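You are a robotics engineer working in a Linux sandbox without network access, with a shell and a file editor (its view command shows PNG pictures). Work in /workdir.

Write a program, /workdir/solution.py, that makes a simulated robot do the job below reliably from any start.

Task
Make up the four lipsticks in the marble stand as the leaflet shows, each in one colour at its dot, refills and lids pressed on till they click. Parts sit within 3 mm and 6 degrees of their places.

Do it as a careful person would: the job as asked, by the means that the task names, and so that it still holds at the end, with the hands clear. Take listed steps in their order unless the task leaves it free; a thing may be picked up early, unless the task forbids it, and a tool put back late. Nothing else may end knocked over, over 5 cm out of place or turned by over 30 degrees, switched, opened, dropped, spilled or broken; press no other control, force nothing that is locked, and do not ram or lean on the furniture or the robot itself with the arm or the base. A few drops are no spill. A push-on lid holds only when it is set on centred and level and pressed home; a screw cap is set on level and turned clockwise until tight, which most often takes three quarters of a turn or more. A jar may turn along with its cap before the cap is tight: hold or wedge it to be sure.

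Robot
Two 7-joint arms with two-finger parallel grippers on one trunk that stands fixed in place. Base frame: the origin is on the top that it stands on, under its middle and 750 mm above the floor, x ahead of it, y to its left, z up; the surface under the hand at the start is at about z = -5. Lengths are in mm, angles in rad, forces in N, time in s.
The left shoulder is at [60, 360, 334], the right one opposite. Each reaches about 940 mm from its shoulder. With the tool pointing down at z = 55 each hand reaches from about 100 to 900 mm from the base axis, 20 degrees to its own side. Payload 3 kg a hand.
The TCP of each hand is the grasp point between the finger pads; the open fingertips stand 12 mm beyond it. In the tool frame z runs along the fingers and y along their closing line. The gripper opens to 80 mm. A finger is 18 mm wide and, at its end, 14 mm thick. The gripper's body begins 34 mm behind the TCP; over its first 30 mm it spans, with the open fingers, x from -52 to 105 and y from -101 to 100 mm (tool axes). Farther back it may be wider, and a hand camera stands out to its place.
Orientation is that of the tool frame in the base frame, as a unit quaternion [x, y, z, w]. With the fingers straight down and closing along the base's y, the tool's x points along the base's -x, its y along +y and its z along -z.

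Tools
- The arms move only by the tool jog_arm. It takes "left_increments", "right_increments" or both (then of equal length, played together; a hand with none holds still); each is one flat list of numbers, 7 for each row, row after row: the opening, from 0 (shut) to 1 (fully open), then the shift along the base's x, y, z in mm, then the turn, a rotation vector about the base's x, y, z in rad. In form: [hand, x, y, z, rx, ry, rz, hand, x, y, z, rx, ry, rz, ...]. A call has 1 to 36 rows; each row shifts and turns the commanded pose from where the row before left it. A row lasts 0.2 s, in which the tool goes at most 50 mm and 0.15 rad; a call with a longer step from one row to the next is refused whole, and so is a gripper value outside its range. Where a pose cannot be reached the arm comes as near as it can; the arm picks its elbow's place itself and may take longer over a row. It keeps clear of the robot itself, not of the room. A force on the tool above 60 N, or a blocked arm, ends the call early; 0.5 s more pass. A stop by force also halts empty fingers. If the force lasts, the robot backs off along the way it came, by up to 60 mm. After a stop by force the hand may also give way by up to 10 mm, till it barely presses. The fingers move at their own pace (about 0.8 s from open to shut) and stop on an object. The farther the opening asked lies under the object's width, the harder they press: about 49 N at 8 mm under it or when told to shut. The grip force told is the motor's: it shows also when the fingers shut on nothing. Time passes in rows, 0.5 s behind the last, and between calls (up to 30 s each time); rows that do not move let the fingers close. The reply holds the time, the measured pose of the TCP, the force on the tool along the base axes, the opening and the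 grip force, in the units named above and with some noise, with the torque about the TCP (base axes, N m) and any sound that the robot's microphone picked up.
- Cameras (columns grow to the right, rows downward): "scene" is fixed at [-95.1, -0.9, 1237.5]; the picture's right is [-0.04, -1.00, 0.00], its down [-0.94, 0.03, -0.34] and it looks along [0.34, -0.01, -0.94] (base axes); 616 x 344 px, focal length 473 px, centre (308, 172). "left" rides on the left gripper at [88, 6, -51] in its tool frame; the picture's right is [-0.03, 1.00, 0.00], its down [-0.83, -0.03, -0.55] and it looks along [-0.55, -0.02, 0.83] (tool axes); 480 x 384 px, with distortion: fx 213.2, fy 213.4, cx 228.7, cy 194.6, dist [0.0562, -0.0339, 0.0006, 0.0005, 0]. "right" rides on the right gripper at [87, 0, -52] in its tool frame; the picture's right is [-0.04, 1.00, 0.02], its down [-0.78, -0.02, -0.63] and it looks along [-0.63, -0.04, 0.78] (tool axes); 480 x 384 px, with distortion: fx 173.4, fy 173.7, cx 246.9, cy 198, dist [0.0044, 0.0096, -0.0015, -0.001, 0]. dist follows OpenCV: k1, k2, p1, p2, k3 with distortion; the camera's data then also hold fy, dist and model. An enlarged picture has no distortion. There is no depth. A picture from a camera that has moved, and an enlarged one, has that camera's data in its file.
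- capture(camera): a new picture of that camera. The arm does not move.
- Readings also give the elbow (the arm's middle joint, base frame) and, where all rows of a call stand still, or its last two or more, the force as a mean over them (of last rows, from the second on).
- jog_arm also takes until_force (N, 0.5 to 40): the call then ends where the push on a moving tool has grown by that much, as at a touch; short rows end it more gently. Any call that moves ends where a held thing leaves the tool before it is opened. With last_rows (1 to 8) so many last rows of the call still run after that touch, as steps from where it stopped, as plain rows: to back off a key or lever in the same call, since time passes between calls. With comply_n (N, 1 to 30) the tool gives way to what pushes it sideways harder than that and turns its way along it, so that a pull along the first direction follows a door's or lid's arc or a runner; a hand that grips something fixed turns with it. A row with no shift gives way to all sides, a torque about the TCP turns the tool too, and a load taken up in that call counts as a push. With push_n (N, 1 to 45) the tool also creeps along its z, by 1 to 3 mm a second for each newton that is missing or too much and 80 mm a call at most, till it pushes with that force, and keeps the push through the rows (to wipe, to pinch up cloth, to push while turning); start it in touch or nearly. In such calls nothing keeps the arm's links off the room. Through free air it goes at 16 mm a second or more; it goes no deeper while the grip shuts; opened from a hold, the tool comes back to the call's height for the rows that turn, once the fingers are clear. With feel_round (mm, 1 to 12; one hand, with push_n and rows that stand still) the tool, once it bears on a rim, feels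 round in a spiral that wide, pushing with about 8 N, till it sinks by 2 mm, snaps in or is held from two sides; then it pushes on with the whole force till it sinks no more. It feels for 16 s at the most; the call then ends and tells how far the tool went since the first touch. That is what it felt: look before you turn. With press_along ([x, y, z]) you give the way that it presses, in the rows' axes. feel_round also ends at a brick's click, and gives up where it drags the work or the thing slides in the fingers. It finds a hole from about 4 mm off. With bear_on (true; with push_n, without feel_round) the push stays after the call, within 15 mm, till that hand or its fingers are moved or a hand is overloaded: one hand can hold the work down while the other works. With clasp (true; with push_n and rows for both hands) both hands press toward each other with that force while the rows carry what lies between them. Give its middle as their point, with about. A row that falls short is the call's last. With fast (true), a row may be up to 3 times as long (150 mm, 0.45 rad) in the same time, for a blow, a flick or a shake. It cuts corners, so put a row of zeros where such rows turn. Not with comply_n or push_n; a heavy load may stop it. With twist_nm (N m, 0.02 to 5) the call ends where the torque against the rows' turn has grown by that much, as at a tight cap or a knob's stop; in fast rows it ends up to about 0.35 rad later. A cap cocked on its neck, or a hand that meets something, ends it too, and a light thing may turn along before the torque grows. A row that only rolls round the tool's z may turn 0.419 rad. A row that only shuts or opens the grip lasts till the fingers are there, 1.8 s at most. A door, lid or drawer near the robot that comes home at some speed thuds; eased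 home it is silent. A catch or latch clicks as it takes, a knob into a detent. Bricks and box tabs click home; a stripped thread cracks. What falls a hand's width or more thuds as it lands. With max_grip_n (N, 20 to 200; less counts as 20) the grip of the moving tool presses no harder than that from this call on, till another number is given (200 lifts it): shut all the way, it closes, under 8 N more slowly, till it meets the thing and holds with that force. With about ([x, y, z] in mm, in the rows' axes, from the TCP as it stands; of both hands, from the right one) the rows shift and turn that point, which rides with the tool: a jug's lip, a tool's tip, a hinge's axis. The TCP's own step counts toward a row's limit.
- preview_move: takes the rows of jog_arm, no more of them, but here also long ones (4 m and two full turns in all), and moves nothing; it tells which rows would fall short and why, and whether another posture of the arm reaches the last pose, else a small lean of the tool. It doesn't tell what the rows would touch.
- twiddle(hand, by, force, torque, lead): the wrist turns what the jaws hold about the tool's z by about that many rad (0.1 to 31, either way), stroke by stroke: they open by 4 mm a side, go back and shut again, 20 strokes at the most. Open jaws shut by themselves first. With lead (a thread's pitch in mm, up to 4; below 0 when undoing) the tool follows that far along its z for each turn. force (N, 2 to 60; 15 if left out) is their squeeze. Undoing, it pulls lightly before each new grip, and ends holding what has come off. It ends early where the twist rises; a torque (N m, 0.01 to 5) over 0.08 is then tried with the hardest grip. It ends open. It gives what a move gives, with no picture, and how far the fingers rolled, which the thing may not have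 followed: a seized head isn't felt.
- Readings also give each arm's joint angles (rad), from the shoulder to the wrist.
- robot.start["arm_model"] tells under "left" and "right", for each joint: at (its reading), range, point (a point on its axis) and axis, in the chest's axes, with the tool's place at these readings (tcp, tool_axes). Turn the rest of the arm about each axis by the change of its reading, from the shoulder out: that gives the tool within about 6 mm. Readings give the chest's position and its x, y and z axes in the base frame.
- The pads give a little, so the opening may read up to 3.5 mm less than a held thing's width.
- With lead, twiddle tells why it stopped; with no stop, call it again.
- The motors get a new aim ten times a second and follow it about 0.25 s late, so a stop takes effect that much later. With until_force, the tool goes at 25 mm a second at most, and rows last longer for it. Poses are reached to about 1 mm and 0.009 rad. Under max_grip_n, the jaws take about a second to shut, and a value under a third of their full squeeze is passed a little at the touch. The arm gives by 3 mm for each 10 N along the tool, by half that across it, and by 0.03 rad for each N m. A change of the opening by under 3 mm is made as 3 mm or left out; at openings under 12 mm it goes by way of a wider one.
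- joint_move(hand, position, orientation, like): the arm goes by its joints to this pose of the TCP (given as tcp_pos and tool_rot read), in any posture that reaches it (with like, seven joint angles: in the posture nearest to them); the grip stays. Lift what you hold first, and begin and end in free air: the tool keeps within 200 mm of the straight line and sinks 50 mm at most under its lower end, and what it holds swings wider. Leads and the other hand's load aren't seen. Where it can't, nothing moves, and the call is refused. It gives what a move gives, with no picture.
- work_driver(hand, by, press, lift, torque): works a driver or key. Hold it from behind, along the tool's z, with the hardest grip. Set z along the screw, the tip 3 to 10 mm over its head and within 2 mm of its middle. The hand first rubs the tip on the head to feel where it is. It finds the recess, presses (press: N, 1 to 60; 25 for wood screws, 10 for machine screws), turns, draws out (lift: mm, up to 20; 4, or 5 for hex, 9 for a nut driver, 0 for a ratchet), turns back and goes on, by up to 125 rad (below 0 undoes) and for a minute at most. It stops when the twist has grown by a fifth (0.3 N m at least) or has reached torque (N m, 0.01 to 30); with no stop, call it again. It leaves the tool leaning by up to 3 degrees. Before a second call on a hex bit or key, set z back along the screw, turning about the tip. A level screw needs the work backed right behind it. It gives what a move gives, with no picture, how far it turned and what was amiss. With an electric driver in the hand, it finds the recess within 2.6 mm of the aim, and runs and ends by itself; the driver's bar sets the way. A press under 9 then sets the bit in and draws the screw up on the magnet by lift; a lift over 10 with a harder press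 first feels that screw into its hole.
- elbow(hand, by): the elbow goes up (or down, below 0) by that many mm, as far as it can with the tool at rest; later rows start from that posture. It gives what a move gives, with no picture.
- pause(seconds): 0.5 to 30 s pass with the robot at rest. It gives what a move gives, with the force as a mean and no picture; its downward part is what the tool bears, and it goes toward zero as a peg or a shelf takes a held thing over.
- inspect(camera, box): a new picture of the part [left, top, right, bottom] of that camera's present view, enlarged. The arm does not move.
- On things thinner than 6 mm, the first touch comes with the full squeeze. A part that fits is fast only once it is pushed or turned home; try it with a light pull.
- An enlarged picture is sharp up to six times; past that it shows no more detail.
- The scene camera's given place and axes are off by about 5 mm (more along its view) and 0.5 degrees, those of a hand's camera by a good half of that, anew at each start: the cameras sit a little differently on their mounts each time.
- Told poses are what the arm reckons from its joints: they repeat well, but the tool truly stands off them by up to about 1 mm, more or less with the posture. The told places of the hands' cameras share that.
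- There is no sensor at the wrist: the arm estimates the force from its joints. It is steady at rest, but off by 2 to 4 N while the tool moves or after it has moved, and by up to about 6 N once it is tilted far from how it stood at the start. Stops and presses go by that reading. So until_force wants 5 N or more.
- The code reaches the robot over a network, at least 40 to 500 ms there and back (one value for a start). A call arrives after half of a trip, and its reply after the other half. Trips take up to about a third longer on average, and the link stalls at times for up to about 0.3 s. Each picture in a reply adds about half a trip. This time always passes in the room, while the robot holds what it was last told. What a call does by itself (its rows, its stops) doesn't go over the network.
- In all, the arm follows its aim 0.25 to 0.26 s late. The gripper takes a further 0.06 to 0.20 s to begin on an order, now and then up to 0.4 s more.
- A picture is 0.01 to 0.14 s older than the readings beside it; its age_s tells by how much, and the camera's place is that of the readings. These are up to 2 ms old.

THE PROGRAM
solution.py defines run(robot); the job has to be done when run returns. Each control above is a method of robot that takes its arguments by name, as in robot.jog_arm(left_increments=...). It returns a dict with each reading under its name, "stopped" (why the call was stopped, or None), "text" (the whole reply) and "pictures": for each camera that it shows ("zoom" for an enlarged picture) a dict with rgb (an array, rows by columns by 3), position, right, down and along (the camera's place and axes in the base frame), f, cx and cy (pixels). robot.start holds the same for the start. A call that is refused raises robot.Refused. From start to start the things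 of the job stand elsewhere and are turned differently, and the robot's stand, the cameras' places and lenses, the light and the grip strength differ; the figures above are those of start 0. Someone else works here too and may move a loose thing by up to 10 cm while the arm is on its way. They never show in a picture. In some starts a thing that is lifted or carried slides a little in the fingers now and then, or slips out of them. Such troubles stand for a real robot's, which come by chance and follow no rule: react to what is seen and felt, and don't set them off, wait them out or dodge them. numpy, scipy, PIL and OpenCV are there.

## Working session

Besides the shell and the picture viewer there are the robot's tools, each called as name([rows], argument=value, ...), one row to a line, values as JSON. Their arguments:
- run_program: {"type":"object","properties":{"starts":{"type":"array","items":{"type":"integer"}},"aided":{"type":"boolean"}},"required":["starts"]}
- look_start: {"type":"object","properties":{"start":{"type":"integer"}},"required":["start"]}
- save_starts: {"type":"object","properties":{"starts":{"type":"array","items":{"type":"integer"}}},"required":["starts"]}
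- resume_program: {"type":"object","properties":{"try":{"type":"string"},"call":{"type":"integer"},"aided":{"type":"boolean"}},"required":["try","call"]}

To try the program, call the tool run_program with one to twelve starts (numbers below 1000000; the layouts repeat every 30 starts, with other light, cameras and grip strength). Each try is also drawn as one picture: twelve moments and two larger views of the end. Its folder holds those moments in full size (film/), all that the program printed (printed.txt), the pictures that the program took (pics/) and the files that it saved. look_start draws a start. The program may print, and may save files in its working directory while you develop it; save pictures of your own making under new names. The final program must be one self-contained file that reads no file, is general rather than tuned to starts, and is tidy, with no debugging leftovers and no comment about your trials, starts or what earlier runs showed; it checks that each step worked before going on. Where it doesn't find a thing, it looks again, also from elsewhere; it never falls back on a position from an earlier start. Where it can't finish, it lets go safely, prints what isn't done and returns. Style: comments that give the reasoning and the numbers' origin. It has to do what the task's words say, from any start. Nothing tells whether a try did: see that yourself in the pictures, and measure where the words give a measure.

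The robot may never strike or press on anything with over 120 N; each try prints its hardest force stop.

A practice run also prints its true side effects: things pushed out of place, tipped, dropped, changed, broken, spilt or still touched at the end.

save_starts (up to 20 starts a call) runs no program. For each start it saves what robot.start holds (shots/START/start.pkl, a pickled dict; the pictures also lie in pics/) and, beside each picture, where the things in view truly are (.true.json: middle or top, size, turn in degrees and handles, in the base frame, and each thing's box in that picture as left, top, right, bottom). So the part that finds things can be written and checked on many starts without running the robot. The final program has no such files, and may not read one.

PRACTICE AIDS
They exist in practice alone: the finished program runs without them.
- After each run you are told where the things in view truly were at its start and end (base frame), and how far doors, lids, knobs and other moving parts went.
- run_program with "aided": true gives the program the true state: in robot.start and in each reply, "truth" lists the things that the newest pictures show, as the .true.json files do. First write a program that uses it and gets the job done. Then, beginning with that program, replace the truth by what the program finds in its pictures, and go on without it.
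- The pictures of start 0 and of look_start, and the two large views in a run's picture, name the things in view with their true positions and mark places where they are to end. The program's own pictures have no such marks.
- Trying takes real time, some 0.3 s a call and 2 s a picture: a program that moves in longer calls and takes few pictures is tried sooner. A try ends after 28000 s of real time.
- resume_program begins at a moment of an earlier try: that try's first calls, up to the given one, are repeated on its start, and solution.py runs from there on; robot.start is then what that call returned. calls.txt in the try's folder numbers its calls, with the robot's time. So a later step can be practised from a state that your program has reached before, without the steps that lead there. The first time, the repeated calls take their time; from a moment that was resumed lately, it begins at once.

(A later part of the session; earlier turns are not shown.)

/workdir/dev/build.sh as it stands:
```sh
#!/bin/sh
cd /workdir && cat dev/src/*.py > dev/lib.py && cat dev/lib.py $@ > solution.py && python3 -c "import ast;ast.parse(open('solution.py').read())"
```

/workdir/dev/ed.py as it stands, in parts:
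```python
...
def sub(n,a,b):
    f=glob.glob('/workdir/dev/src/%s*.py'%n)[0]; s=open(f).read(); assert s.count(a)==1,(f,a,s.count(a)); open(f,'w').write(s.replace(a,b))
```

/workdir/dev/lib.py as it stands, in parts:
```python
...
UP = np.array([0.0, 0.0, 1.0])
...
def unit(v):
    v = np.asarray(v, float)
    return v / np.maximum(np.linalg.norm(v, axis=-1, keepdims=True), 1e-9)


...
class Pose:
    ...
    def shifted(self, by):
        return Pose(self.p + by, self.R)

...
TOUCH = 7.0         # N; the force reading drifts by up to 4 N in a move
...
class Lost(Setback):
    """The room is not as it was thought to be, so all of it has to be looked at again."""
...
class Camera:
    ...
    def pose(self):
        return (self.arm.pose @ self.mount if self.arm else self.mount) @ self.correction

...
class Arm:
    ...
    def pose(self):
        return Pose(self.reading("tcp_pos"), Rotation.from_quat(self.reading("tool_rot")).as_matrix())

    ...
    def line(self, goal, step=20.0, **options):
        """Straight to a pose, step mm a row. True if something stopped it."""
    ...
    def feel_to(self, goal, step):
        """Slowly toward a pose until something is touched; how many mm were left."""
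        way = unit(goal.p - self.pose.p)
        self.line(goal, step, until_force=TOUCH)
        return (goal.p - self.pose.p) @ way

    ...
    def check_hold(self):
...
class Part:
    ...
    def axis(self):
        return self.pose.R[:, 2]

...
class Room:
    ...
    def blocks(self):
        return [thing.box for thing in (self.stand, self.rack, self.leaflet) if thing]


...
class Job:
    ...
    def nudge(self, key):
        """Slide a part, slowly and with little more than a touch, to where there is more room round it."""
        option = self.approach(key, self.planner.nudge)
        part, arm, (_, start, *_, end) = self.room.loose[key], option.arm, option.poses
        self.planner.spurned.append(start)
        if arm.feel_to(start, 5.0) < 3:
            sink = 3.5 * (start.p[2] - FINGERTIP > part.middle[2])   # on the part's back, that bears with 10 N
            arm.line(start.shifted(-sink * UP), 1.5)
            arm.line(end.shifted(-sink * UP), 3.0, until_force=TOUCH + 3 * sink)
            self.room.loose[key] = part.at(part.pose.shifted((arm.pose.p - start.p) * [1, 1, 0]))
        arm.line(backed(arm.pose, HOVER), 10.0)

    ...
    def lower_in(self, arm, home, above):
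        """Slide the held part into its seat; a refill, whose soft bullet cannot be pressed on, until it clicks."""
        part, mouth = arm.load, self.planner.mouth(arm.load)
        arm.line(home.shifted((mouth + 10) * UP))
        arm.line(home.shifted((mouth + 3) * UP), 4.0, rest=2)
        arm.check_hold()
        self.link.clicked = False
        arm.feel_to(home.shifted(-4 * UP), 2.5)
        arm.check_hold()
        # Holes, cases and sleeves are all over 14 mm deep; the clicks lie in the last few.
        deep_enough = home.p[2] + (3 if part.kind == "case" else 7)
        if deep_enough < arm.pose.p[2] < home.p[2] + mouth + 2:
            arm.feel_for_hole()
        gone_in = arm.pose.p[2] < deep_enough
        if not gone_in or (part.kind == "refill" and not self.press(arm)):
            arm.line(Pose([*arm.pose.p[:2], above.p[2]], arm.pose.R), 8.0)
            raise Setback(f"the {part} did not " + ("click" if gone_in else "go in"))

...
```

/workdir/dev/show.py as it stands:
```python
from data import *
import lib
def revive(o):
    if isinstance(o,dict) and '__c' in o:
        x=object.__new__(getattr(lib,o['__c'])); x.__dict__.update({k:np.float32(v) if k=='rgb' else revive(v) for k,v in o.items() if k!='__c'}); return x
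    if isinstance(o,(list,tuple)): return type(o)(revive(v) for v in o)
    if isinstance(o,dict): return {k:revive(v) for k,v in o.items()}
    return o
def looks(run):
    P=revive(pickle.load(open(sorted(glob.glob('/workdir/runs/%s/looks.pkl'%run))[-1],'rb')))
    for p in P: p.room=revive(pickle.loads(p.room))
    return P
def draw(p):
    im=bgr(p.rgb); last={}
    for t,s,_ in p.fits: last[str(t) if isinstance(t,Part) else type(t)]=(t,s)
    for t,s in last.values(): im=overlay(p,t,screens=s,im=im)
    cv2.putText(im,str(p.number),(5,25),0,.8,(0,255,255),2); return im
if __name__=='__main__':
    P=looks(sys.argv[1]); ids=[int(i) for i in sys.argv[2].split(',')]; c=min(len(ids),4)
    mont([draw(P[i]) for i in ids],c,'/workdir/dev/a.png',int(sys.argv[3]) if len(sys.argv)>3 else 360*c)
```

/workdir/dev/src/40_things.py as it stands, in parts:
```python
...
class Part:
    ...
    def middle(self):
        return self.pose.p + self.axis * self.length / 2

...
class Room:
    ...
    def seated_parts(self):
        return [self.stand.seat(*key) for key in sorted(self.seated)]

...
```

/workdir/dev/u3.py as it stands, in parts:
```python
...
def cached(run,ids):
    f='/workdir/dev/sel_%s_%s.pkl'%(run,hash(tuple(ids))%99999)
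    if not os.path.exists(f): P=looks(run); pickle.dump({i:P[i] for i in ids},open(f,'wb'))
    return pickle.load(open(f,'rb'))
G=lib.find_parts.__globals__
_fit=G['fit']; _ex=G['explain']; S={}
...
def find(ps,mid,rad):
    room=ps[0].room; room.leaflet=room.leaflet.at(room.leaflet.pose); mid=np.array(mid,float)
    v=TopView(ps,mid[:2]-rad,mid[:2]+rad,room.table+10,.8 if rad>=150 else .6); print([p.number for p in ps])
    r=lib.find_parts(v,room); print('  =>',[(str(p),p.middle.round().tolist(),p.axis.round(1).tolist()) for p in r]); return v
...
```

```bash
cd /workdir; cat dev/src/60_finding.py
```

```text
# ------------------------------------------------------------ finding things


class TopView(Picture):
    """Pictures from one place, joined and seen as by a camera there that looks straight down."""

    def __init__(self, pictures, low, high, z, cell):
        eye = pictures[0].pose.p
        rows, columns = np.int32((np.array(high) - low)[:2] / cell)
        super().__init__(np.zeros((rows, columns, 3), np.float32), (eye[2] - z) / cell,
                         np.array([high[1] - eye[1], high[0] - eye[0]]) / cell, Pose(eye, frame(-UP, [0, -1, 0])))
        self.cell, self.valid = cell, np.zeros((rows, columns), bool)
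        self.grid = np.stack(np.meshgrid(np.arange(columns), np.arange(rows)), axis=-1)
        places = self.on_level(self.grid, z)
        for picture in pictures:
            seen, rgb = self.mask(picture.shows, z), picture.sample(picture.project(places))
            shared = seen & self.valid
            if shared.sum() > 100:   # each picture has its own exposure
                rgb *= np.median((self.rgb[shared] + 1) / (rgb[shared] + 1))
            self.rgb[seen], self.valid[seen] = rgb[seen], True
        if self.valid.any():
            self.rgb[~self.valid] = np.median(self.rgb[self.valid][::7], axis=0)
        self.value = self.rgb.max(axis=-1)
        self.level = np.median(self.value[::4, ::4])
        stride = int(10 / cell)
        usual = ndimage.percentile_filter(self.value[::stride, ::stride], 45, 21)   # most of any 210 mm is table
        self.table_light = cv2.resize(usual, (columns, rows)) + 1
        self.like = likeness(self.rgb, self.table_light)

    def mask(self, test, z):
        """A test of places on the level z, for all pixels (worked out for every third)."""
        coarse = test(self.on_level(self.grid[::3, ::3] + 1, z))
        return np.kron(coarse, np.ones((3, 3), bool))[:self.size[1], :self.size[0]]

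    def blobs(self, mask, least, most):
        """Patches with an area (mm^2) between the bounds, the largest first, each as its pixels."""
        labels = ndimage.label(mask)[0]
        patches = [np.argwhere(labels[window] == k + 1)[:, ::-1] + [window[1].start, window[0].start]
                   for k, window in enumerate(ndimage.find_objects(labels))]
        return sorted((p for p in patches if least < len(p) * self.cell ** 2 < most), key=len, reverse=True)


def find_stand(view, room):
    """Any two coloured dots at a multiple of the pitch suggest a stand; its other dots and its holes confirm it."""
    known = room.stand
    top = known.pose.p[2] if known else room.table + Stand.SIZE[2]
    tinted = view.like[..., :4].sum(axis=-1)
    spots = [view.on_level(blob.mean(axis=0), top) for blob in view.blobs(tinted > 0.3, 50, 330)]
    guesses = []
    for (a, b), (i, j) in itertools.product(itertools.permutations(spots, 2), itertools.combinations(range(4), 2)):
        scale = np.linalg.norm(b - a) / (Stand.DOTS[j, 0] - Stand.DOTS[i, 0])
        if not 0.85 < scale < 1.15:
            continue
        axes = frame(UP, b - a)
        pose = Pose((a + b) / 2 - axes @ (Stand.DOTS[i] + Stand.DOTS[j]) * scale / 2, axes)
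        if known:   # its size then tells its distance
            pose.p, scale = view.pose.p + (pose.p - view.pose.p) * known.scale / scale, known.scale
        dots, holes, marble = (view.sample(view.project(pose.world((centres[:, None] + radius * ROUND) * scale)))
                               for centres, radius in ((Stand.DOTS, 5), (Stand.HOLES, 6), (Stand.HOLES, 19)))
        like = likeness(dots, view.level).mean(axis=1)
        colours = known.colours if known else max(itertools.permutations(range(4)),
                                                  key=lambda order: like[range(4), order].sum())
        # Whether it is empty or filled, a hole is darker than the marble in its green.
        darker = ramp(holes[..., 1].mean(axis=1) / np.percentile(marble[..., 1], 70), 0.95, 0.6)
        guesses.append((like[range(4), colours].sum() + darker.sum(), Stand(pose, scale, colours)))
    for score, stand in sorted(guesses, key=lambda guess: -guess[0])[:3]:
        stand, support = fit(stand, view, (9, 9, 9, 0, 0, 0.05), 3.0, [stand.seat(*key) for key in room.seated])
        if score > (4.5 if known else 6.4) and support > 0.3:
            return stand
    return None


def find_leaflet(view, room):
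    """The leaflet's foot is the nearest sharp, straight line that is much longer than stand or rack."""
    light = np.log(view.value + 10)
    yaws, across, ahead = np.radians(np.arange(-30, 30, 0.3)), np.arange(-480.0, 480, 4), np.arange(250.0, 700)
    flat = np.stack(np.meshgrid(ahead, across, [room.table + 3], indexing="ij"), axis=-1)[:, :, 0]
    sharpness = np.abs(ndimage.gaussian_filter(light, (0.8, 1.5), order=(1, 0))) / view.cell
    sharpness[~ndimage.binary_erosion(view.valid, iterations=4)] = 0
    lined = np.array([cv2.remap(sharpness, np.float32(view.project(flat @ turn(UP * yaw).T)), None, cv2.INTER_LINEAR)
                      for yaw in yaws])
    lined = ramp(ndimage.maximum_filter1d(lined, 3, axis=1), 0.02, 0.05)
    share = ndimage.uniform_filter1d(lined, 90, axis=2, mode="constant")   # over 360 mm
    at_yaw, at_ahead, at_across = np.nonzero(share > max(0.93 * share.max(), 0.7))
    if not len(at_yaw):
        return None
    middles = ahead[at_ahead] * np.cos(yaws[at_yaw]) - across[at_across] * np.sin(yaws[at_yaw])
    k = int(np.median(at_yaw[middles < middles.min() + 40]))
    row = at_ahead[at_yaw == k].min() + 2
    # The printed frame runs along just above the foot; with it, the line's ends stand out from things beside it.
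    along = np.minimum(lined[k, row - 2:row + 3].max(axis=0), lined[k, row + 6:row + 18].max(axis=0))
    gain = np.cumsum(along - 0.5)
    first, last = np.unravel_index(np.argmax(np.triu(gain - gain[:, None])), (len(gain),) * 2)
    # The line is that of the shadow, 4 mm before the board's edge, which is 4 mm off the table.
    foot = turn(UP * yaws[k]) @ [ahead[row] + 4, (across[first] + across[last]) / 2 + 2, room.table + 4]
    return Leaflet(Pose(foot, turn(UP * (yaws[k] - np.pi / 2))), across[last] - across[first] + 4)


def table_in(view, room):
    """The pixels that show the table, and neither the leaflet's drawings nor the room beyond."""
    blank = 30.0   # the leaflet has no drawings up to this height
    return view.valid & view.mask(
        lambda places: (room.tabletop().distance(places) < blank) & ~room.leaflet.box.hides(view.pose.p, places),
        room.table + blank)


def find_rack(view, room):
    """The rack is the dark block of its size: its outline is tried at all places and turns."""
    scale = room.stand.scale
    near = room.rack.pose.p if room.rack else room.leaflet.pose.world([0, -60, 0])
    near = np.array([*near[:2], room.table + Rack.SIZE[2] * scale / 2])
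    light = np.log(view.value + 10)
    slopes = np.dstack([ndimage.gaussian_filter(light, 0.7 / view.cell, order=order) for order in ((0, 1), (1, 0))])
    # All sharp edges count alike, and the soft ones of shadows not at all.
    slopes = unit(slopes) * ramp(np.linalg.norm(slopes, axis=-1, keepdims=True) / view.cell, 0.03, 0.07)
    slopes[~view.valid | view.mask(lambda places: np.linalg.norm(places - near, axis=-1) > 400, near[2])] = 0
    stride, half = round(1.6 / view.cell), 100
    slopes = np.float32(cv2.GaussianBlur(slopes, (0, 0), 2.5 / view.cell))[::stride, ::stride]
    slopes = np.pad(slopes, ((half, half), (half, half), (0, 0)))
    guesses = []
    for yaw in np.radians(np.arange(0, 180, 2.5)):
        rack = Rack(Pose(near, turn(UP * yaw)), scale)
        points, normals, _ = rack.outline(view)
        offsets = np.round((view.project(rack.pose.world(points)) - view.project(near)) / stride)
        kernel = np.zeros((2 * half + 1, 2 * half + 1, 2), np.float32)
        kernel[tuple(np.int32(np.clip(offsets + half, 0, 2 * half)).T[::-1])] = normals
        _, score, _, at = cv2.minMaxLoc(cv2.matchTemplate(slopes, kernel, cv2.TM_CCORR))
        guesses.append((score, rack.at(Pose(view.on_level(np.array(at) * stride, near[2]), rack.pose.R))))
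    score, rack = max(guesses, key=lambda guess: guess[0])
    rack, support = fit(rack, view, (5, 5, 0, 0, 0, 0.05), 7.0, [room.stand.box])
    return rack if support > 0.4 else None


def resting_ways(place, room):
    """How a part may rest near a place: (kind, axis, height of its middle, sunk, hole or None, odds)."""
    scale, stand = room.stand.scale, room.stand
    floors = [(room.table, 1.0)] + [(thing.box.pose.p[2] + thing.box.half[2], 0.9) for thing in (stand, room.rack)
                                    if thing and thing.box.distance(place) < 40]
    for kind in KINDS:
        part = Part(kind, 0, None, scale)
        for floor, odds in floors:
            yield kind, UP, floor + part.length / 2, 0.0, None, odds
            if kind != "refill":
                yield kind, -UP, floor + part.length / 2, 0.0, None, odds * 0.95
            for axis in ROUND:
                yield kind, axis, floor + part.radius, 0.0, None, odds
        holes = [(stand.seat(kind, colour).pose.p, stand.pose.p[2] + SEATS["lid"] * scale * (kind != "case"))
                 for colour in range(4) if (kind, colour) not in room.seated
                 and (kind == "case" or ("case", colour) in room.seated)]
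        if kind == "refill" and room.rack:
            holes += [(foot, room.table + Rack.SIZE[2] * scale) for foot in room.rack.pose.world(Rack.FLOORS * scale)]
        for foot, rim in holes:
            if np.linalg.norm(foot - place) < 130:
                yield kind, UP, foot[2] + part.length / 2, rim - foot[2], foot, 1.05
            # A case that falls on a hole may stick in its mouth, leaning by 30 to 75 degrees.
            if kind == "case" and np.linalg.norm(foot - place) < 40:
                for lean, way in itertools.product(np.radians([36, 54, 72]), ROUND[::2]):
                    axis = np.cos(lean) * UP + np.sin(lean) * way
                    middle = np.array([*foot[:2], rim]) + (7 * way + 10.5 * UP) * scale
                    yield kind, axis, middle[2], 0.0, middle - axis * part.length / 2, 0.95


def explain(view, evidence, colour, blob, room):
    """The parts that could make a coloured blob, as (score, share of the best possible score, part, sunk)."""
    half, play = int(85 / view.cell), int(18 / view.cell)
    spot = blob.mean(axis=0)
    corner = np.int32(spot) - half
    tint, gold, black, value = (cv2.getRectSubPix(plane, (2 * (half + play) + 1,) * 2, tuple(np.float64(corner + half)))
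                                for plane in (evidence[colour], evidence[GOLD], evidence[BLACK], view.value))
    # A bore is black, or has the part's colour at half its brightness; that tells it from a closed end.
    shaded = ramp(value / np.float32(np.percentile(view.value[blob[:, 1], blob[:, 0]], 85)), 0.8, 0.5)
    windows = {TINT: tint, GOLD: gold, BLACK: black, PLAIN: np.maximum(tint * (0.4 + 1.3 * shaded), -0.1)}
    blocks, guesses = room.blocks(), []
    for kind, axis, z, sunk, hole, odds in resting_ways(view.on_level(spot, room.table + 25), room):
        part = Part(kind, colour, None, room.stand.scale)
        # The blob is a refill's bullet, mostly the end face of an upturned part, or else the whole side.
        tint_at = part.length * (0.82 if kind == "refill" else 0.33 if axis[2] < 0 else 0.5)
        foot = view.on_level(spot, z + axis[2] * (tint_at - part.length / 2)) - axis * tint_at
        part.pose = Pose(foot, frame_about(axis))
        canvas = part.paint(view, corner, (2 * half + 1,) * 2, sunk)
        x, y, width, height = cv2.boundingRect(np.uint8(canvas >= 0))
        canvas = canvas[y:y + height, x:x + width]
        scores = sum(cv2.matchTemplate(window[y:y + height + 2 * play, x:x + width + 2 * play],
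                                       np.float32(canvas == look), cv2.TM_CCORR) for look, window in windows.items())
        _, score, _, at = cv2.minMaxLoc(scores)
        part.pose = part.pose.shifted(view.on_level(spot + at - play, z) - view.on_level(spot, z))
        if hole is not None:
            possible = np.linalg.norm(part.pose.p - hole) < 9
        else:
            under = part.middle - UP * (part.length / 2 if axis[2] else part.radius)
            possible = (min(box.distance(under + 6 * UP) for box in blocks) > 0
                        and min(under[2] - room.table, *(box.distance(under) for box in blocks)) < 2)
        if possible and not room.leaflet.box.hides(view.pose.p, part.middle, -2.0):
            odds *= 0.8 if part.key in room.seated else 1.0
            guesses.append((score * odds, score / np.isin(canvas, (TINT, GOLD)).sum(), part, sunk))
    return sorted(guesses, key=lambda guess: -guess[0])


def find_parts(view, room):
    """The loose parts in a view: each blob gets the part that explains it best."""
    stand, eye = room.stand, view.pose.p
    ignored = ~table_in(view, room)
    known = np.zeros(view.valid.shape, np.uint8)
    for part in room.seated_parts():
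        known |= part.paint(view, (0, 0), known.shape, stand.pose.p[2] - part.pose.p[2]) >= 0
    for spot in Stand.DOTS:
        rim = stand.pose.world((spot + Stand.DOT_RADIUS * ROUND) * stand.scale)
        cv2.fillConvexPoly(known, np.int32(view.project(rim)), 1)
    fringe = cv2.getStructuringElement(cv2.MORPH_ELLIPSE, (2 * int(2.5 / view.cell) + 1,) * 2)
    ignored |= cv2.dilate(known, fringe) > 0

    # A pixel speaks for a look that it is like and against one that it is not. Glints, above all
    # narrow ones, may be gold, and where stand or rack are seen, they may be hiding the rest of a part.
    tinted, glint = view.like[..., :4].sum(axis=-1), ramp(view.value / view.table_light, 1.1, 1.35)
    glint += glint - ndimage.grey_opening(glint, int(9 / view.cell))
    evidence = [1.3 * view.like[..., colour] + 0.4 * tinted - 0.7 for colour in range(4)]
    evidence.append(np.minimum(1.7 * view.like[..., GOLD] + 0.8 * glint * (1 - tinted) - 0.7, 1))
    evidence.append(0.8 * view.like[..., BLACK] - 0.3)
    for block in filter(None, (stand, room.rack)):
        covered = view.mask(lambda places: block.box.hides(eye, places), room.table)
        evidence[BLACK][covered] = 0
        for plane in evidence:
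            plane[covered] = np.maximum(plane[covered], -0.15)

    found = {}
    blobs = [(colour, blob) for colour in range(4) for blob in view.blobs(
        ndimage.binary_opening((view.like[..., colour] > 0.5) & ~ignored, iterations=int(1.2 / view.cell)), 22, 9000)]
    while blobs:
        blobs.sort(key=lambda entry: len(entry[1]))
        colour, blob = blobs.pop()
        for plane in evidence:
            plane[ignored] = -0.1
        guesses = [guess for guess in explain(view, evidence, colour, blob, room) if guess[1] > 0.18]
        rivals = []
        for score, share, part, sunk in guesses:
            if score > 0.8 * guesses[0][0] and len(rivals) < 5 and not any(
                    part.kind == rival.kind and part.axis @ rival.axis > 0.8 for _, _, rival, _ in rivals):
                part, support = fit(part, view, (3, 3, 0, 0, 0, 0.1), 3.0, room.blocks() + room.seated_parts())
                rivals.append((score / guesses[0][0] + 0.7 * support, share + support, part, sunk))
        if not rivals:
            continue
        _, sureness, part, sunk = max(rivals, key=lambda rival: rival[0])
        if sureness < 0.85:
            continue
        if sureness > found.get(part.key, (None, 0))[1]:
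            found[part.key] = part, sureness
        ignored |= cv2.dilate(np.uint8(part.paint(view, (0, 0), known.shape, sunk) >= 0), fringe) > 0
        blobs = [(c, b[~ignored[b[:, 1], b[:, 0]]]) for c, b in blobs + [(colour, blob)]]
        blobs = [(c, b) for c, b in blobs if 22 < len(b) * view.cell ** 2 and len(b) < len(blob)]
    return [part for part, _ in found.values()]


def find_in_seats(view, room, keys):
    """A part that has slipped onto its seat shows little colour of its own, so its outline is tried there.

    Not so a case's: from above, the gold ring of an empty hole would pass for it.
    """
    found = []
    for seat in (room.stand.seat(*key) for key in keys if key[0] != "case" and room.is_ready_for(*key)):
        screens = [room.stand.box] + [part for part in room.parts() if part.key != ("refill", seat.colour)]
        fits = [fit(seat, view, (1, 1, 2, 0, 0, 0), 3.0, screens)]
        # A lid may jam, leaning, a third of the way down the sleeve. A guess with so much freedom has to fit better.
        for way in ROUND[::6] if seat.kind == "lid" else ():
            jammed = seat.at(Pose(seat.pose.p + 15 * UP, frame_about(unit(UP + 0.2 * way))))
            part, support = fit(jammed, view, (1.5, 1.5, 2, 0.06, 0.06, 0), 4.0, screens)
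            fits.append((part, support - 0.1))
        part, support = max(fits, key=lambda fitted: fitted[1])
        if support > 0.45:
            found.append(part)
    return found
```

```bash
cd /workdir; grep -n -A4 "see_seat" runs/050_start6/log.txt | sed -n '/pic170/,$p' | head -40 | cut -c1-140; cd dev; python3 show.py 050_start6 166,170,184,185 1600
```

```text
1013-  fit pic170 orange refill sup 0.91 d [0.2 0.1 1.3] rot [ 0.  -0.2  0. ]
1014-  fit pic170 Stand sup 0.71 d [-0.2 -0.1  0. ] rot [0. 0. 0.]
1015-  fit pic170 orange case sup 0.51 d [ 0.4 -0.2  0. ] rot [0. 0. 0.]
1016-   #712 1241s jog l [325.2 112.3  80.4] F [ 0.1 -0.1  2.1] o 15.4  
--
1130: see_seat left
1131-  fit pic184 purple refill sup 0.86 d [-0.   0.2 -0.1] rot [0.1 0.  0. ]
1132-  fit pic184 Stand sup 0.81 d [ 0.3  1.  -0.2] rot [-0. -0. -0.]
1133-  fit pic184 purple case sup 0.67 d [-0.1 -0.6 -0. ] rot [0. 0. 0.]
1134-   #798 1404s jog l [355.5  38.2  78.8] F [-0.1 -1.   1.5] o 15.2  
--
1196: see_seat right
1197-  fit pic189 orange refill sup 0.83 d [-0.   0.2  0.1] rot [ 0. -0.  0.]
1198-  fit pic189 orange refill sup 0.83 d [-0.1  0.2  0.1] rot [-0.  -0.1 -0. ]
1199-  fit pic189 orange refill sup 0.85 d [-4.4  0.4 -1.3] rot [ 0.2 -3.3  0. ]
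1200-  fit pic189 orange refill sup 0.75 d [-1.8  0.3 -6.7] rot [ 0.1 -2.   0. ]
--
1228: see_seat right
1229-  fit pic190 orange refill sup 0.92 d [-0.   0.2 -0.3] rot [-0.1  0.1 -0. ]
1230-  fit pic190 Stand sup 0.77 d [-0.1 -0.2 -0. ] rot [ 0.  0. -0.]
1231-  fit pic190 orange case sup 0.63 d [-0.2 -0.5  0. ] rot [0. 0. 0.]
1232-   #851 1493s jog r [328.7 132.6 105.3] F [-3.5  0.4 52. ] o 15.4  
--
1261: see_seat right
1262-  fit pic192 orange refill sup 0.83 d [-0.2  0.  -0.1] rot [-0.3 -0.3 -0. ]
1263-  fit pic192 orange refill sup 0.91 d [ 2.1  0.3 -1.2] rot [-0.6 -3.3 -0. ]
1264-  fit pic192 orange refill sup 0.84 d [-4.2  0.3 -1.7] rot [-0.5 -4.2 -0. ]
1265-  fit pic192 orange refill sup 0.15 d [-2.   0.2 -2. ] rot [-0.1  2.   0. ]
--
1293: see_seat right
1294-  fit pic193 orange refill sup 0.74 d [-0.   0.1  0. ] rot [-0.2 -0.1 -0. ]
1295-  fit pic193 orange refill sup 0.81 d [-0.1  0.2  0.2] rot [-0.8 -0.5 -0. ]
1296-  fit pic193 orange refill sup 0.84 d [-4.5  0.5 -1.1] rot [-0.7 -3.5 -0. ]
1297-  fit pic193 orange refill sup 0.82 d [-4.1  0.3 -5.1] rot [-0.4 -1.2 -0. ]
--
1312: see_seat right
1313-  fit pic194 orange refill sup 0.95 d [-0.1 -0.5 -0.5] rot [-0. -0. -0.]
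1314-  fit pic194 Stand sup 0.80 d [-0.2  0.3  0. ] rot [0.  0.  0.1]
1315-  fit pic194 orange case sup 0.63 d [-0.  -0.6  0. ] rot [0. 0. 0.]
1316-   #883 1550s jog r [330.  134.6 104.7] F [-2.7  3.  53. ] o 15.4  
```

View /workdir/dev/a.png

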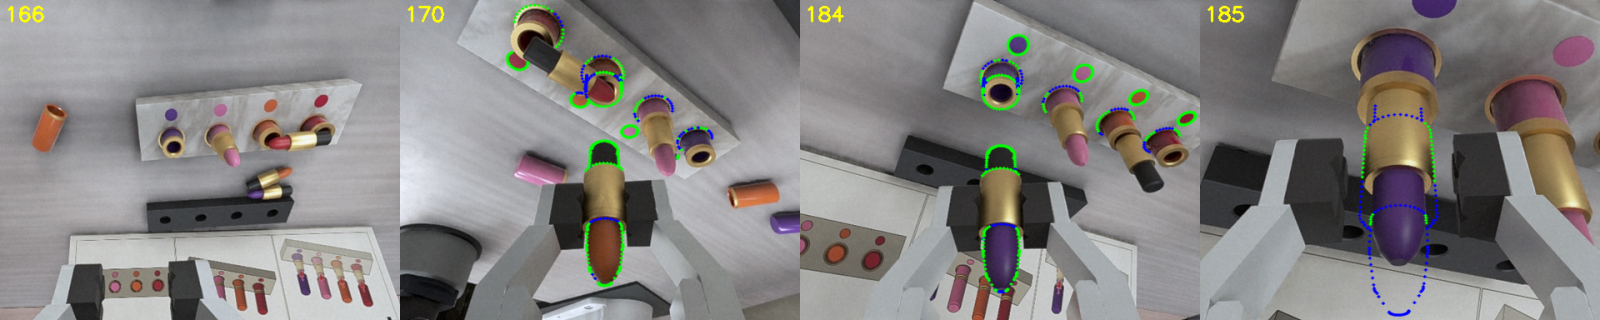

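```bash
cd /workdir/dev; cat ed.py; python3 - <<'EOF'
from ed import sub
sub('90','''            arm.line(start.shifted(-sink * UP), 1.5)
            arm.line(end.shifted(-sink * UP), 3.0, until_force=TOUCH + 3 * sink)
''','''            arm.line(start.shifted(-sink * UP), 1.5, rest=2)
            arm.line(end.shifted(-sink * UP), 3.0, until_force=40 if sink else TOUCH)   # a dragged part judders
''')
sub('90','''        arm.line(home.shifted((mouth + 10) * UP))
        arm.line(home.shifted((mouth + 3) * UP), 4.0, rest=2)
        arm.check_hold()
        self.link.clicked = False
        arm.feel_to(home.shifted(-4 * UP), 2.5)
        arm.check_hold()
''','''        held_up = arm.line(home.shifted((mouth + 3) * UP), 4.0, rest=2, until_force=2 * TOUCH)
        arm.check_hold()
        if held_up:
            raise Lost(f"something is in the way of the {part}")
        self.link.clicked = False
        arm.feel_to(home.shifted(-4 * UP), 2.5)
        arm.check_hold()
''')
sub('60','''                    yield kind, axis, middle[2], 0.0, middle - axis * part.length / 2, 0.95
''','''                    yield kind, axis, middle[2], 0.0, middle - axis * part.length / 2, 0.95
        # All parts are long enough to bridge the tops of two empty cases that stand side by side.
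        empty = [case for case in room.seated_parts() if ("refill", case.colour) not in room.seated]
        for a, b in itertools.permutations([case.pose.p + (case.length + part.radius) * UP for case in empty], 2):
            if np.linalg.norm(b - a) < 60 * scale and np.linalg.norm((a + b) / 2 - place) < 70:
                yield kind, unit(b - a), a[2], 0.0, (a + b - unit(b - a) * part.length) / 2, 1.0
''')
EOF
cat u3.py; grep -n "HOLES\|DOTS =" src/40_things.py; cat src/80_eyes.py
```

```text
import glob
def sub(n,a,b):
    f=glob.glob('/workdir/dev/src/%s*.py'%n)[0]; s=open(f).read(); assert s.count(a)==1,(f,a,s.count(a)); open(f,'w').write(s.replace(a,b))
from show import *
import lib
def cached(run,ids):
    f='/workdir/dev/sel_%s_%s.pkl'%(run,hash(tuple(ids))%99999)
    if not os.path.exists(f): P=looks(run); pickle.dump({i:P[i] for i in ids},open(f,'wb'))
    return pickle.load(open(f,'rb'))
G=lib.find_parts.__globals__
_fit=G['fit']; _ex=G['explain']; S={}
def ex(*a):
    g=_ex(*a); S.clear(); S.update({id(x[2]):(x[0]/g[0][0],x[1]) for x in g}); print('  blob',COLOURS[a[2]],len(a[3])); return g
def ft(t,*a,**k):
    r=_fit(t,*a,**k)
    if id(t) in S: print('     ',t,t.middle.round(),t.axis.round(1),'rel %.2f share %.2f'%S[id(t)],'sup %.2f'%r[1])
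    return r
G['fit']=ft; G['explain']=ex
def find(ps,mid,rad):
    room=ps[0].room; room.leaflet=room.leaflet.at(room.leaflet.pose); mid=np.array(mid,float)
    v=TopView(ps,mid[:2]-rad,mid[:2]+rad,room.table+10,.8 if rad>=150 else .6); print([p.number for p in ps])
    r=lib.find_parts(v,room); print('  =>',[(str(p),p.middle.round().tolist(),p.axis.round(1).tolist()) for p in r]); return v
if __name__=='__main__':
    P=cached('039_start2',[220,232,253,255,259,260])
    for p in P.values(): find([p],(469,-203),150)
125:    HOLES = np.array([[x, 8.5, 0.0] for x in (-75.0, -25.0, 25.0, 75.0)])
126:    DOTS = HOLES - [0.0, 27.0, 0.0]
139:        foot = (self.HOLES[self.colours.index(colour)] + SEATS[kind] * UP) * self.scale
143:        circles = ([(hole, self.RING_RADIUS, GOLD) for hole in self.HOLES]


# ------------------------------------------------------------------- looking

WORK_AREA = np.array([(-60.0, -600.0), (720.0, 600.0)])   # all of the table that the arms can work on
TABLE_TINT = (0.97, 1.0, 1.04)                            # the grey table, next to the marble's white
TIP_REACH = FINGERTIP + 0.4                               # the TCP over a surface when a touch stops it


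def spread(low, high, z, step):
    return np.array(list(itertools.product(np.arange(low[0], high[0], step), np.arange(low[1], high[1], step), [z])))


def marble(stand):
    return stand.pose.world(spread((-100, -28), (100, 28), 0, 4) * stand.scale)


class Eyes:
    """Keeps the room's model true to what the cameras see."""

    def __init__(self, link, planner):
        self.planner, self.mover, self.room = planner, planner.mover, planner.room
        self.scene = Camera(link, "scene")

    def overview(self, camera):
        return camera.tiles(spread(*WORK_AREA, self.room.table, 40), 0.85)

    def top_view(self, pictures, middle=None, radius=0.0):
        if middle is None:
            return TopView(pictures, *WORK_AREA, self.room.table + 10, 0.8)
        cell = 0.6 if radius < 150 else 0.8
        return TopView(pictures, middle[:2] - radius, middle[:2] + radius, self.room.table + 10, cell)

    def go_and_see(self, place, heights, arms=None, yaws=YAWS):
        """Bring a hand's camera over a place. Returns that arm, or None if none gets there."""
        option = self.planner.view(place, heights, arms, yaws)
        if option:
            self.mover.go(option)
        return option and option.arm

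    def some_yaws(self):
        """Sides picked by chance, so that a second look does not meet the same glare."""
        return self.mover.chance.choice(YAWS, 4, replace=False)

    def note_blocks(self, view):
        room = self.room
        room.stand = room.stand or find_stand(view, room)
        room.leaflet = room.leaflet or find_leaflet(view, room)
        if room.stand and room.leaflet:
            room.rack = find_rack(view, room) or room.rack

    def levelled(self, stand, picture):
        """The stand may have been moved, but not up or down: a picture need only tell its direction."""
        middle = picture.on_level(picture.project(stand.middle), self.room.stand.middle[2])
        return stand.at(Pose(middle, frame(UP, stand.pose.R[:, 0])))

    def note_parts(self, view, familiar=()):
        """Parts that are wholly in the view replace what was known of them and of their places.

        In a hand's shadow the hues drift, so a part found in the place of a familiar one keeps that one's colour.
        """
        room, noted = self.room, []
        for part in find_parts(view, room) + find_in_seats(view, room, self.missing()):
            for old in familiar:
                if old.kind == part.kind and old.distance(part.middle) < 0:
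                    part.colour = old.colour
            columns, rows = np.int32(np.clip(view.project(part.surface()), 0, view.size - 1)).T
            if np.mean(view.valid[rows, columns] & view.shows(part.surface())) > 0.9 and part.key not in room.seated:
                room.loose = {other.key: other for other in room.loose.values() if part.distance(other.middle) > 4}
                room.loose[part.key] = part
                noted.append(part.key)
        return noted

    def get_to_know(self):
        """Find everything, and measure the cameras, the set's scale and the table's height."""
        room, middle = self.room, spread((150, -300), (450, 300), self.room.table, 10)
        room.stand = room.leaflet = room.rack = None
        self.mover.park(*self.mover.arms)
        tiles = self.overview(self.scene)
        self.scene.balance(tiles, middle, TABLE_TINT)
        view = self.top_view(tiles)
        self.note_blocks(view)
        for arm in self.mover.arms:
            if len(room.blocks()) < 3 and self.go_and_see(np.array([400.0, 0, 0]), [400], [arm], [0]):
                pictures = self.overview(arm.camera)
                arm.camera.balance(pictures, middle, TABLE_TINT)
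                self.note_blocks(self.top_view(pictures))
        if not (room.stand and room.leaflet):
            raise Setback("the stand or the leaflet is not to be seen")
        self.note_parts(view)
        self.calibrate_hands()
        self.calibrate_scene(find_stand(view, room))
        view = self.top_view(self.overview(self.scene))
        room.leaflet, room.loose = find_leaflet(view, room) or room.leaflet, {}
        self.note_blocks(view)
        self.note_parts(view)

    def calibrate_scene(self, before):
        """Its mark is the stand as the hands saw it, provided that nobody has moved it since the look before."""
        room = self.room
        for attempt in range(3):
            arm = attempt and self.go_and_see(room.stand.middle, (190, 230))
            if arm:
                room.stand = self.levelled(*self.sight_stand(arm))
            self.mover.park(*self.mover.arms)
            picture = self.scene.look_at(ball(room.stand.middle, 160))
            seen = find_stand(self.top_view([picture], room.stand.middle, 200), room)
            if seen and before and self.levelled(seen, picture).pose.near(self.levelled(before, picture).pose, 4, 0.03):
                self.scene.balance([picture], marble(seen))
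                self.scene.correction @= scene_correction(picture.pose, seen, room.stand)
                return
            before = seen

    def calibrate_hands(self):
        """Each hand looks at the stand from high up, then from lower down and turned either way."""
        room, views = self.room, []
        looks = [((230, 190), (0, -0.4, 0.4)), ((115, 160), (1.3, 1.0, 1.6)), ((115, 160), (-1.3, -1.0, -1.6))]
        for arm in self.mover.arms:
            facing = np.arctan2(*(room.stand.middle - arm.kinematics.shoulder)[1::-1])
            for heights, turns in looks:
                if self.go_and_see(room.stand.middle, heights, [arm], facing + np.array(turns)):
                    seen, picture = self.sight_stand(arm)
                    views.append((arm.hand, picture, seen))
                    room.stand = seen
        corrections, stand, worst = calibrate(views, room.stand, self.touch_stand(self.mover.arms[-1]))
        if worst > 2.5 or len(views) < 5:
            raise Setback("the hands' views of the stand do not agree")
        room.stand, room.table = stand, stand.pose.p[2] - Stand.SIZE[2] * stand.scale
        for arm in self.mover.arms:
            arm.camera.correction @= corrections[arm.hand]

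    def sight_stand(self, arm):
        for radius in (130, 300):
            middle = self.room.stand.middle
            picture = arm.camera.look_at(middle + (self.room.stand.box.edges() - middle) * radius / 115,
                                         middle + (radius - 80) * ROUND)
            if not self.room.seated:
                arm.camera.balance([picture], marble(self.room.stand))
            seen = find_stand(self.top_view([picture], middle, radius + 15), self.room)
            if seen:
                return fit(seen, picture, (5, 5, 5, 0.005, 0.005, 0.03), 2.0, self.room.seated_parts())[0], picture
        raise Lost("the stand is not where it was")

    def touch_stand(self, arm):
        """The height of the stand's top, by a light touch of the shut fingers between its dots."""
        spot = self.room.stand.pose.world([0, -8, TIP_REACH])
        option = self.mover.choose([Option(arm, [downward(spot + lift * UP, yaw) for lift in (70, 8)], plays=(5.0,))
                                    for yaw in YAWS])
        if not option:
            raise Setback("there is no room to touch the stand")
        arm.set_opening(0)
        self.mover.go(option)
        arm.line(Pose(spot + 20 * UP, option.poses[0].R))
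        left = arm.feel_to(Pose(spot - 18 * UP, option.poses[0].R), 2.0)
        top = arm.pose.p[2] - TIP_REACH
        arm.line(option.poses[0])
        arm.set_opening(FULL_OPENING / 2)
        if left < 1.5:
            raise Setback("the fingers did not meet the stand")
        return top

    def survey(self):
        """With the arms out of the way, all things anew from the scene camera."""
        self.mover.park(*self.mover.arms)
        view = self.top_view(self.overview(self.scene))
        seen = find_stand(view, self.room)
        # What the hands have measured is kept, unless it differs by more than this camera's error.
        if seen and not self.levelled(seen, view).pose.near(self.room.stand.pose, 5, 0.02):
            self.room.stand = self.levelled(seen, view)
        self.note_blocks(view)
        self.note_parts(view)

    def missing(self):
        there = self.room.seated | set(self.room.loose) | {arm.load.key for arm in self.mover.arms if arm.load}
        return set(itertools.product(KINDS, range(4))) - there

    def look_round(self, place):
        place = np.array([*place[:2], self.room.table])
        with contextlib.suppress(Setback):   # a look that no arm gets to is left out
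            arm = self.go_and_see(place, (210, 280), yaws=self.some_yaws()) or self.go_and_see(place, (210, 280))
            if arm:
                self.note_parts(self.top_view(arm.camera.tiles(place + 150 * ROUND, 1.0), place, 210))

    def search(self, wanted):
        """The hands look over the table, first under the scene camera, to which a case there is only a glare."""
        spots = [(170, 120), (170, -120), (400, 0), (400, 250), (400, -250), (260, 420), (260, -400),
                 (580, 400), (580, -330)]
        spots.sort(key=lambda spot: np.linalg.norm(spot - self.scene.pose.p[:2] - [150, 0]))
        for spot in spots + [(80, 150), (80, -150)]:   # beside the head, the arms have least room
            if wanted & self.missing():
                self.look_round(spot)

    def look_closely(self, arm, key):
        """The part before the hand, to a fraction of a millimetre, and its neighbours."""
        room, expected = self.room, self.room.loose[key]
        picture = arm.camera.look_at(ball(expected.middle, 55))
        if room.rack and room.rack.box.distance(expected.middle) < 45:
            rack, support = fit(room.rack, picture, (2, 2, 0, 0, 0, 0.01), 4.0, room.parts() + [room.stand.box])
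            room.rack = rack if support > 0.5 else room.rack
        if room.leaflet.box.distance(expected.middle) < 45:
            leaflet, support = fit(room.leaflet, picture, (0, 2, 0, 0, 0, 0.005), 4.0,
                                   room.parts() + room.blocks()[:-1], room.leaflet.pose.R)
            room.leaflet = leaflet if support > 0.6 else room.leaflet
        del room.loose[key]
        known = key in self.note_parts(self.top_view([picture], expected.middle, 110), [expected, *room.loose.values()])
        if known or all(other.distance(expected.middle) > 4 for other in room.loose.values()):
            part = room.loose.get(key, expected)
            slack = (3, 3, 1, 0.1, 0.1, 0.1) if part.leans else (3, 3, 0.4, 0.02, 0.02, 0.1)
            part, support = fit(part, picture, slack, 2.0 if known else 5.0, room.blocks() + room.parts([key]))
            if support > (0.3 if known else 0.6):
                room.loose[key] = part
                return
        room.loose.pop(key, None)
        if room.rack and room.rack.box.distance(expected.pose.p) < 0:   # the rack may have been moved with it
            self.survey()
        self.look_round(expected.middle)
        raise Setback(f"the {expected} is not where it was")

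    def see_load(self, holder, picture):
        """How the part really sits in the fingers; it may have slid or swung between the pads."""
        expected, axes = holder.held, holder.pose.R
        screens = [box.carried(holder.pose) for box in holder.blinds()]
        best, best_support = fit(expected, picture, (0.7, 0.7, 1.0, 0.01, 0.02, 0.01), 2.0, screens, axes)
        # One picture tells distance poorly, so a slide has to explain it clearly better than none.
        to_beat = best_support + 0.12
        slides = [Pose(slide, np.eye(3)) for slide in (np.zeros(3), *(7 * ROUND[::6, [0, 2, 1]]))]
        swings = [Pose(np.zeros(3), turn([0, way * angle, 0])) for angle in np.arange(0.2, 1.5, 0.2) for way in (-1, 1)]
        for change in slides + swings:
            if best_support > 0.85:
                break
            part, support = fit(expected.at(holder.pose @ change @ holder.load.pose), picture,
                                (5, 1.5, 5, 0.02, 0.2, 0.02), 4.0, screens, axes)
            if support > max(best_support, to_beat):
                best, best_support = part, support
        if best_support < 0.45:
            raise Setback(f"the {expected} is not to be made out in the {holder.hand} hand")
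        holder.load = best.at(holder.pose.inverse() @ best.pose)

    def see_stand(self, arm, picture):
        room = self.room
        screens = room.parts() + ([arm.held] if arm.load else [])
        stand, support = fit(room.stand, picture, (4, 4, 1, 0.002, 0.002, 0.03), 5.0, screens)
        # Glare can wash out the dots; then a part that sits in the stand may vouch for its place.
        if support < 0.5 and not any(self.see_seated(arm, picture, stand, key)[1] > 0.7 for key in room.seated):
            room.stand = self.levelled(*self.sight_stand(arm))
            raise Setback("the stand has been moved")
        room.stand = self.levelled(stand, picture)
        return stand

    def see_seated(self, arm, picture, stand, key, slack=(1, 1, 0, 0, 0, 0)):
        """A part in its seat, and its support. A case has nearly a millimetre of play in its hole."""
        screens = [stand.box] + self.room.parts([key]) + ([arm.held] if arm.load else [])
        return fit(stand.seat(*key), picture, slack, 3.0, screens)

    def see_seat(self, arm):
        """Where the held part's foot has to go. Part and seat are in one picture, so the camera's errors cancel."""
        kind, colour = arm.load.key
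        picture = arm.camera.look_at(ball(self.room.stand.seat("case", colour).middle, 48),
                                     ball(arm.held.middle, arm.load.length / 2 + 8))
        self.see_load(arm, picture)
        stand = self.see_stand(arm, picture)
        foot = stand.seat(kind, colour).pose.p
        if kind == "case":
            return foot
        expected = stand.seat(KINDS[KINDS.index(kind) - 1], colour)
        below, support = self.see_seated(arm, picture, stand, expected.key)
        if support < 0.3:
            self.check_home(arm, expected.key)
            raise Setback(f"the {expected} is hard to make out from this side")
        return foot + below.pose.p - expected.pose.p

    def has_risen(self, arm, key, rise):
        """Whether a part that was let go in its seat has come up with the hand."""
        stand = self.room.stand
        picture = arm.camera.look_at(ball(stand.seat(*key).middle, 36))
        screens = [stand.box] + self.room.parts([key]) + [box.carried(arm.pose) for box in arm.blinds()]
        down, up = (fit(stand.seat(*key).at(stand.seat(*key).pose.shifted(lift * UP)), picture,
                        (3, 3, 0.5, 0.06, 0.06, 0), 5.0, screens)[1] for lift in (0, rise))
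        return up > down

    def check_home(self, arm, key):
        """A part has to be seen in its seat, from here or else from one of three other sides."""
        room = self.room
        for look in range(4):
            seat = room.stand.seat(*key)
            with contextlib.suppress(Setback):
                if not look or self.go_and_see(seat.middle, (110, 150), [arm], self.some_yaws()):
                    case = room.stand.seat("case", seat.colour)
                    picture = arm.camera.look_at(ball(case.middle, 48), ball(seat.middle, 36))
                    stand = self.see_stand(arm, picture)
                    part, support = self.see_seated(arm, picture, stand, key, (1, 1, 5, 0.02, 0.02, 0))
                    if support > 0.4 and part.pose.near(stand.seat(*key).pose, 2.5, 0.08):   # inside 3 mm and 6 degrees
                        return room.doubtful.discard(key)
        # A case can be taken up and put in again. What has clicked is one piece with its case, and is left alone.
        if seat.kind == "case":
            room.seated.remove(key)
        else:
            room.doubtful.add(key)
        raise Lost(f"the {seat} is not to be seen in its place")
```

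```bash
cd /workdir/dev; ./build.sh dev/dbg.py; python3 - <<'EOF'
from u3 import *
P=cached('050_start6',[166,170])
for p in P.values(): find([p],(330,130),110)
EOF
cat drops2.py
```

```text
[166]
  blob purple 738
      purple refill [402. 172.   4.] [ 0.3 -0.9  0. ] rel 1.00 share 0.85 sup 0.59
  blob orange 613
      orange refill [382. 159.   4.] [-0.6  0.8  0. ] rel 1.00 share 0.93 sup 0.67
  blob red 256
      red refill [333. 164.   4.] [ 0.3 -0.9  0. ] rel 1.00 share 0.39 sup 0.80
  => [('purple refill', [402.0, 172.0, 4.0], [0.4, -0.9, 0.0]), ('orange refill', [382.0, 160.0, 4.0], [-0.7, 0.7, 0.0]), ('red refill', [333.0, 164.0, 4.0], [0.4, -0.9, 0.0])]
[170]
  blob pink 941
      pink lid [209.  56.   6.] [-1.   0.2  0. ] rel 1.00 share 0.86 sup 0.05
      pink lid [209.  56.   6.] [ 0.9 -0.3  0. ] rel 1.00 share 0.76 sup 0.05
      pink lid [209.  54.   6.] [-0.6  0.8  0. ] rel 0.92 share 0.72 sup 0.11
      pink lid [210.  56.   6.] [ 0.5 -0.9  0. ] rel 0.83 share 0.67 sup 0.66
  => [('pink lid', [213.0, 56.0, 6.0], [0.4, -0.9, 0.0])]

# ---- test harness: lets parts fall over their seats on purpose (never part of the final program)
_R = np.random.default_rng(); _D = collections.Counter()
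_li = Job.lower_in
def _li2(self, arm, home, above):
    k = arm.load.kind
    if _D[k] < {'case': 4, 'refill': 3, 'lid': 0}[k] and _R.random() < 0.75:
        _D[k] += 1; off = heading(_R.uniform(0, 7)) * _R.uniform(*{'case': (3, 8), 'refill': (2.5, 7), 'lid': (3, 7)}[k])
        arm.line(above.shifted(off)); _log('DROP', arm.load, arm.pose.p, 'off %.1f' % np.linalg.norm(off)); o = arm.opening
        arm.set_opening(o + 14); arm.link.call('pause', seconds=1.0)
        arm.line(arm.pose.shifted(35 * UP))
        arm.set_opening(0); arm.set_opening(0)
        t = arm.link.call('capture', camera='scene').get('truth', []) + arm.link.call('capture', camera=arm.hand).get('truth', [])
        _log('DROPPED', sorted({(x['name'][9:], tuple(x['centre']), x['tilt']) for x in t if x['name'][9:] == arm.load.kind}))
        arm.check_hold()
    _li(self, arm, home, above)
Job.lower_in = _li2
```

```bash
cd /workdir/dev; python3 - <<'EOF'
from u3 import *
import u3
P=cached('050_start6',[166,170])
def ex(*a):
    g=u3._ex(*a)
    if a[2]==0:
        for x in g[:14]:
            print(x[2],x[2].middle.round(),x[2].axis.round(1),round(x[0]),round(x[1],2), 'sup %.2f'%u3._fit(x[2],a[0],(3,3,0,0,0,.1),3.0,a[4].blocks()+a[4].seated_parts())[1])
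    return g
G['explain']=ex
for p in P.values(): find([p],(330,130),110)
EOF
sed -n 1,70p src/50_fitting.py
```

```text
[166]
red refill [333. 164.   4.] [ 0.3 -0.9  0. ] 772 0.39 sup 0.80
red refill [318. 131.  45.] [ 0.3 -0.9  0. ] 744 0.26 sup 0.57
red refill [324. 146.  26.] [ 0.3 -0.9  0. ] 708 0.33 sup 0.56
red refill [333. 163.   4.] [ 0.2 -1.   0. ] 687 0.35 sup 0.30
red refill [332. 163.   4.] [ 0.5 -0.9  0. ] 647 0.32 sup 0.67
red refill [323. 146.  26.] [ 0.5 -0.9  0. ] 609 0.28 sup 0.49
red refill [326. 145.  26.] [ 0.2 -1.   0. ] 606 0.29 sup 0.50
red refill [334. 162.   4.] [-0. -1.  0.] 581 0.3 sup 0.08
red refill [326. 144.  26.] [-0. -1.  0.] 458 0.22 sup 0.17
red refill [322. 146.  26.] [ 0.6 -0.8  0. ] 449 0.2 sup 0.40
red refill [334. 161.   4.] [-0.2 -1.   0. ] 445 0.24 sup 0.08
red refill [325. 142.  26.] [-0.2 -1.   0. ] 338 0.17 sup 0.14
red refill [319. 144.  26.] [ 0.8 -0.6  0. ] 318 0.15 sup 0.21
red refill [323. 139.  26.] [-0.3 -0.9  0. ] 263 0.13 sup 0.07
  => [('purple refill', [402.0, 172.0, 4.0], [0.4, -0.9, 0.0]), ('orange refill', [382.0, 160.0, 4.0], [-0.7, 0.7, 0.0]), ('red refill', [333.0, 164.0, 4.0], [0.4, -0.9, 0.0])]
[170]
  => [('pink lid', [213.0, 56.0, 6.0], [0.4, -0.9, 0.0])]


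# ---------------------------------------------------- fitting things to edges


def likeness(rgb, level, palest=0.14):
    """How much each pixel is like each look (last axis), from 0 to 1. level is the table's brightness."""
    hsv = cv2.cvtColor(np.float32(rgb).reshape(-1, 1, 3), cv2.COLOR_RGB2HSV).reshape(rgb.shape)
    hue, saturation, value = (hsv[..., 0] - 180) % 360 + 180, hsv[..., 1], hsv[..., 2]
    coloured = ramp(saturation, palest, 0.32) * ramp(saturation * value, 7, 20)
    # Balanced on the marble, the hues run purple 265, pink 328, red 353, orange 380 and
    # gold 402. Pink is paler than red and gold paler than orange, so those borders slant.
    borders = [245, 295, 352 - 16 * saturation, 368, 380 + 14 * saturation, 432]
    past = [ramp(hue - border, -3, 3) for border in borders]
    purple, pink, red, orange, gold = (coloured * (a - b) for a, b in zip(past, past[1:]))
    black = ramp(value / level, 0.62, 0.3) * (1 - coloured)
    return np.stack([red, orange, pink, purple, gold, black, 0 * black], axis=-1)


class Edges:
    """Where a picture shows a thing's edges, searched up to reach mm from where they are expected."""

    def __init__(self, picture, thing, reach, screens=()):
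        points, normals, looks = thing.outline(picture)
        places = thing.pose.world(points)
        keep = (looks[:, 0] != looks[:, 1]) & picture.shows(places, 4)
        for screen in screens:
            keep &= ~screen.hides(picture.pose.p, places, 1.0)
        self.picture, self.points, self.normals = picture, points[keep], normals[keep]
        self.mm = picture.pixel_size(thing.middle)
        self.pixels, self.weights = picture.project(places[keep]), np.zeros(keep.sum())
        if keep.any():
            self.search(looks[keep], reach / self.mm)

    def search(self, looks, reach):
        step = max(1.0, reach / 14)
        offsets = np.arange(-int(reach / step) - 6, int(reach / step) + 7) * step
        lines = self.pixels[:, None] + offsets[:, None] * self.normals[:, None]
        beside = self.normals[:, None, ::-1] * [-1, 1]
        rgb = np.mean([self.picture.sample(lines + k * beside) for k in (-1.2, 0, 1.2)], axis=0)
        like = likeness(rgb, self.picture.level, palest=0.03)
        # Black has to stand out against shadows too, so here it counts by the ratio of brightness.
        like[..., BLACK] = -np.log(rgb.max(axis=-1) + 8)
        rows = np.arange(len(lines))
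        change = ndimage.gaussian_filter1d(like[rows, :, looks[:, 1]] - like[rows, :, looks[:, 0]], 1.6, order=1) * 5
        best = 4 + np.argmax((np.minimum(change, 1.2) * (1 - 0.4 * np.abs(offsets) / offsets[-1]))[:, 4:-4], axis=1)
        # The looks tell which edge it is; the steepest change of colour next to it tells where exactly.
        steep = np.linalg.norm(ndimage.gaussian_filter1d(rgb, 0.8, axis=1, order=1), axis=-1)
        peak = best - 2 + np.argmax(steep[rows[:, None], best[:, None] + np.arange(-2, 3)], axis=1)
        before, at, after = (steep[rows, peak + k] for k in (-1, 0, 1))
        fraction = np.clip((after - before) / np.maximum(2 * (2 * at - before - after), 1e-6), -0.5, 0.5)
        self.pixels = self.pixels + (offsets[peak] + fraction * step)[:, None] * self.normals
        self.weights = ramp(change[rows, best], 0.15, 0.5)

    def misses(self, pose):
        """How far, in mm, the edges of the thing at that pose lie from those found."""
        return dot(self.picture.project(pose.world(self.points)) - self.pixels, self.normals) * self.mm

    def support(self, pose):
        """The share of the expected edges that are there."""
        hits = (np.abs(self.misses(pose)) < max(0.6, self.mm)) & (self.weights > 0.3)
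        return hits.sum() / max(len(hits), 30)


def fit(thing, picture, slack, reach=4.0, screens=(), axes=np.eye(3)):
    """Move a thing onto its edges. Returns it and the share of its edges that were found.

    slack tells how far it may be off along (mm) and about (rad) the given axes; 0 holds it.
    """
    def moved(x):
```

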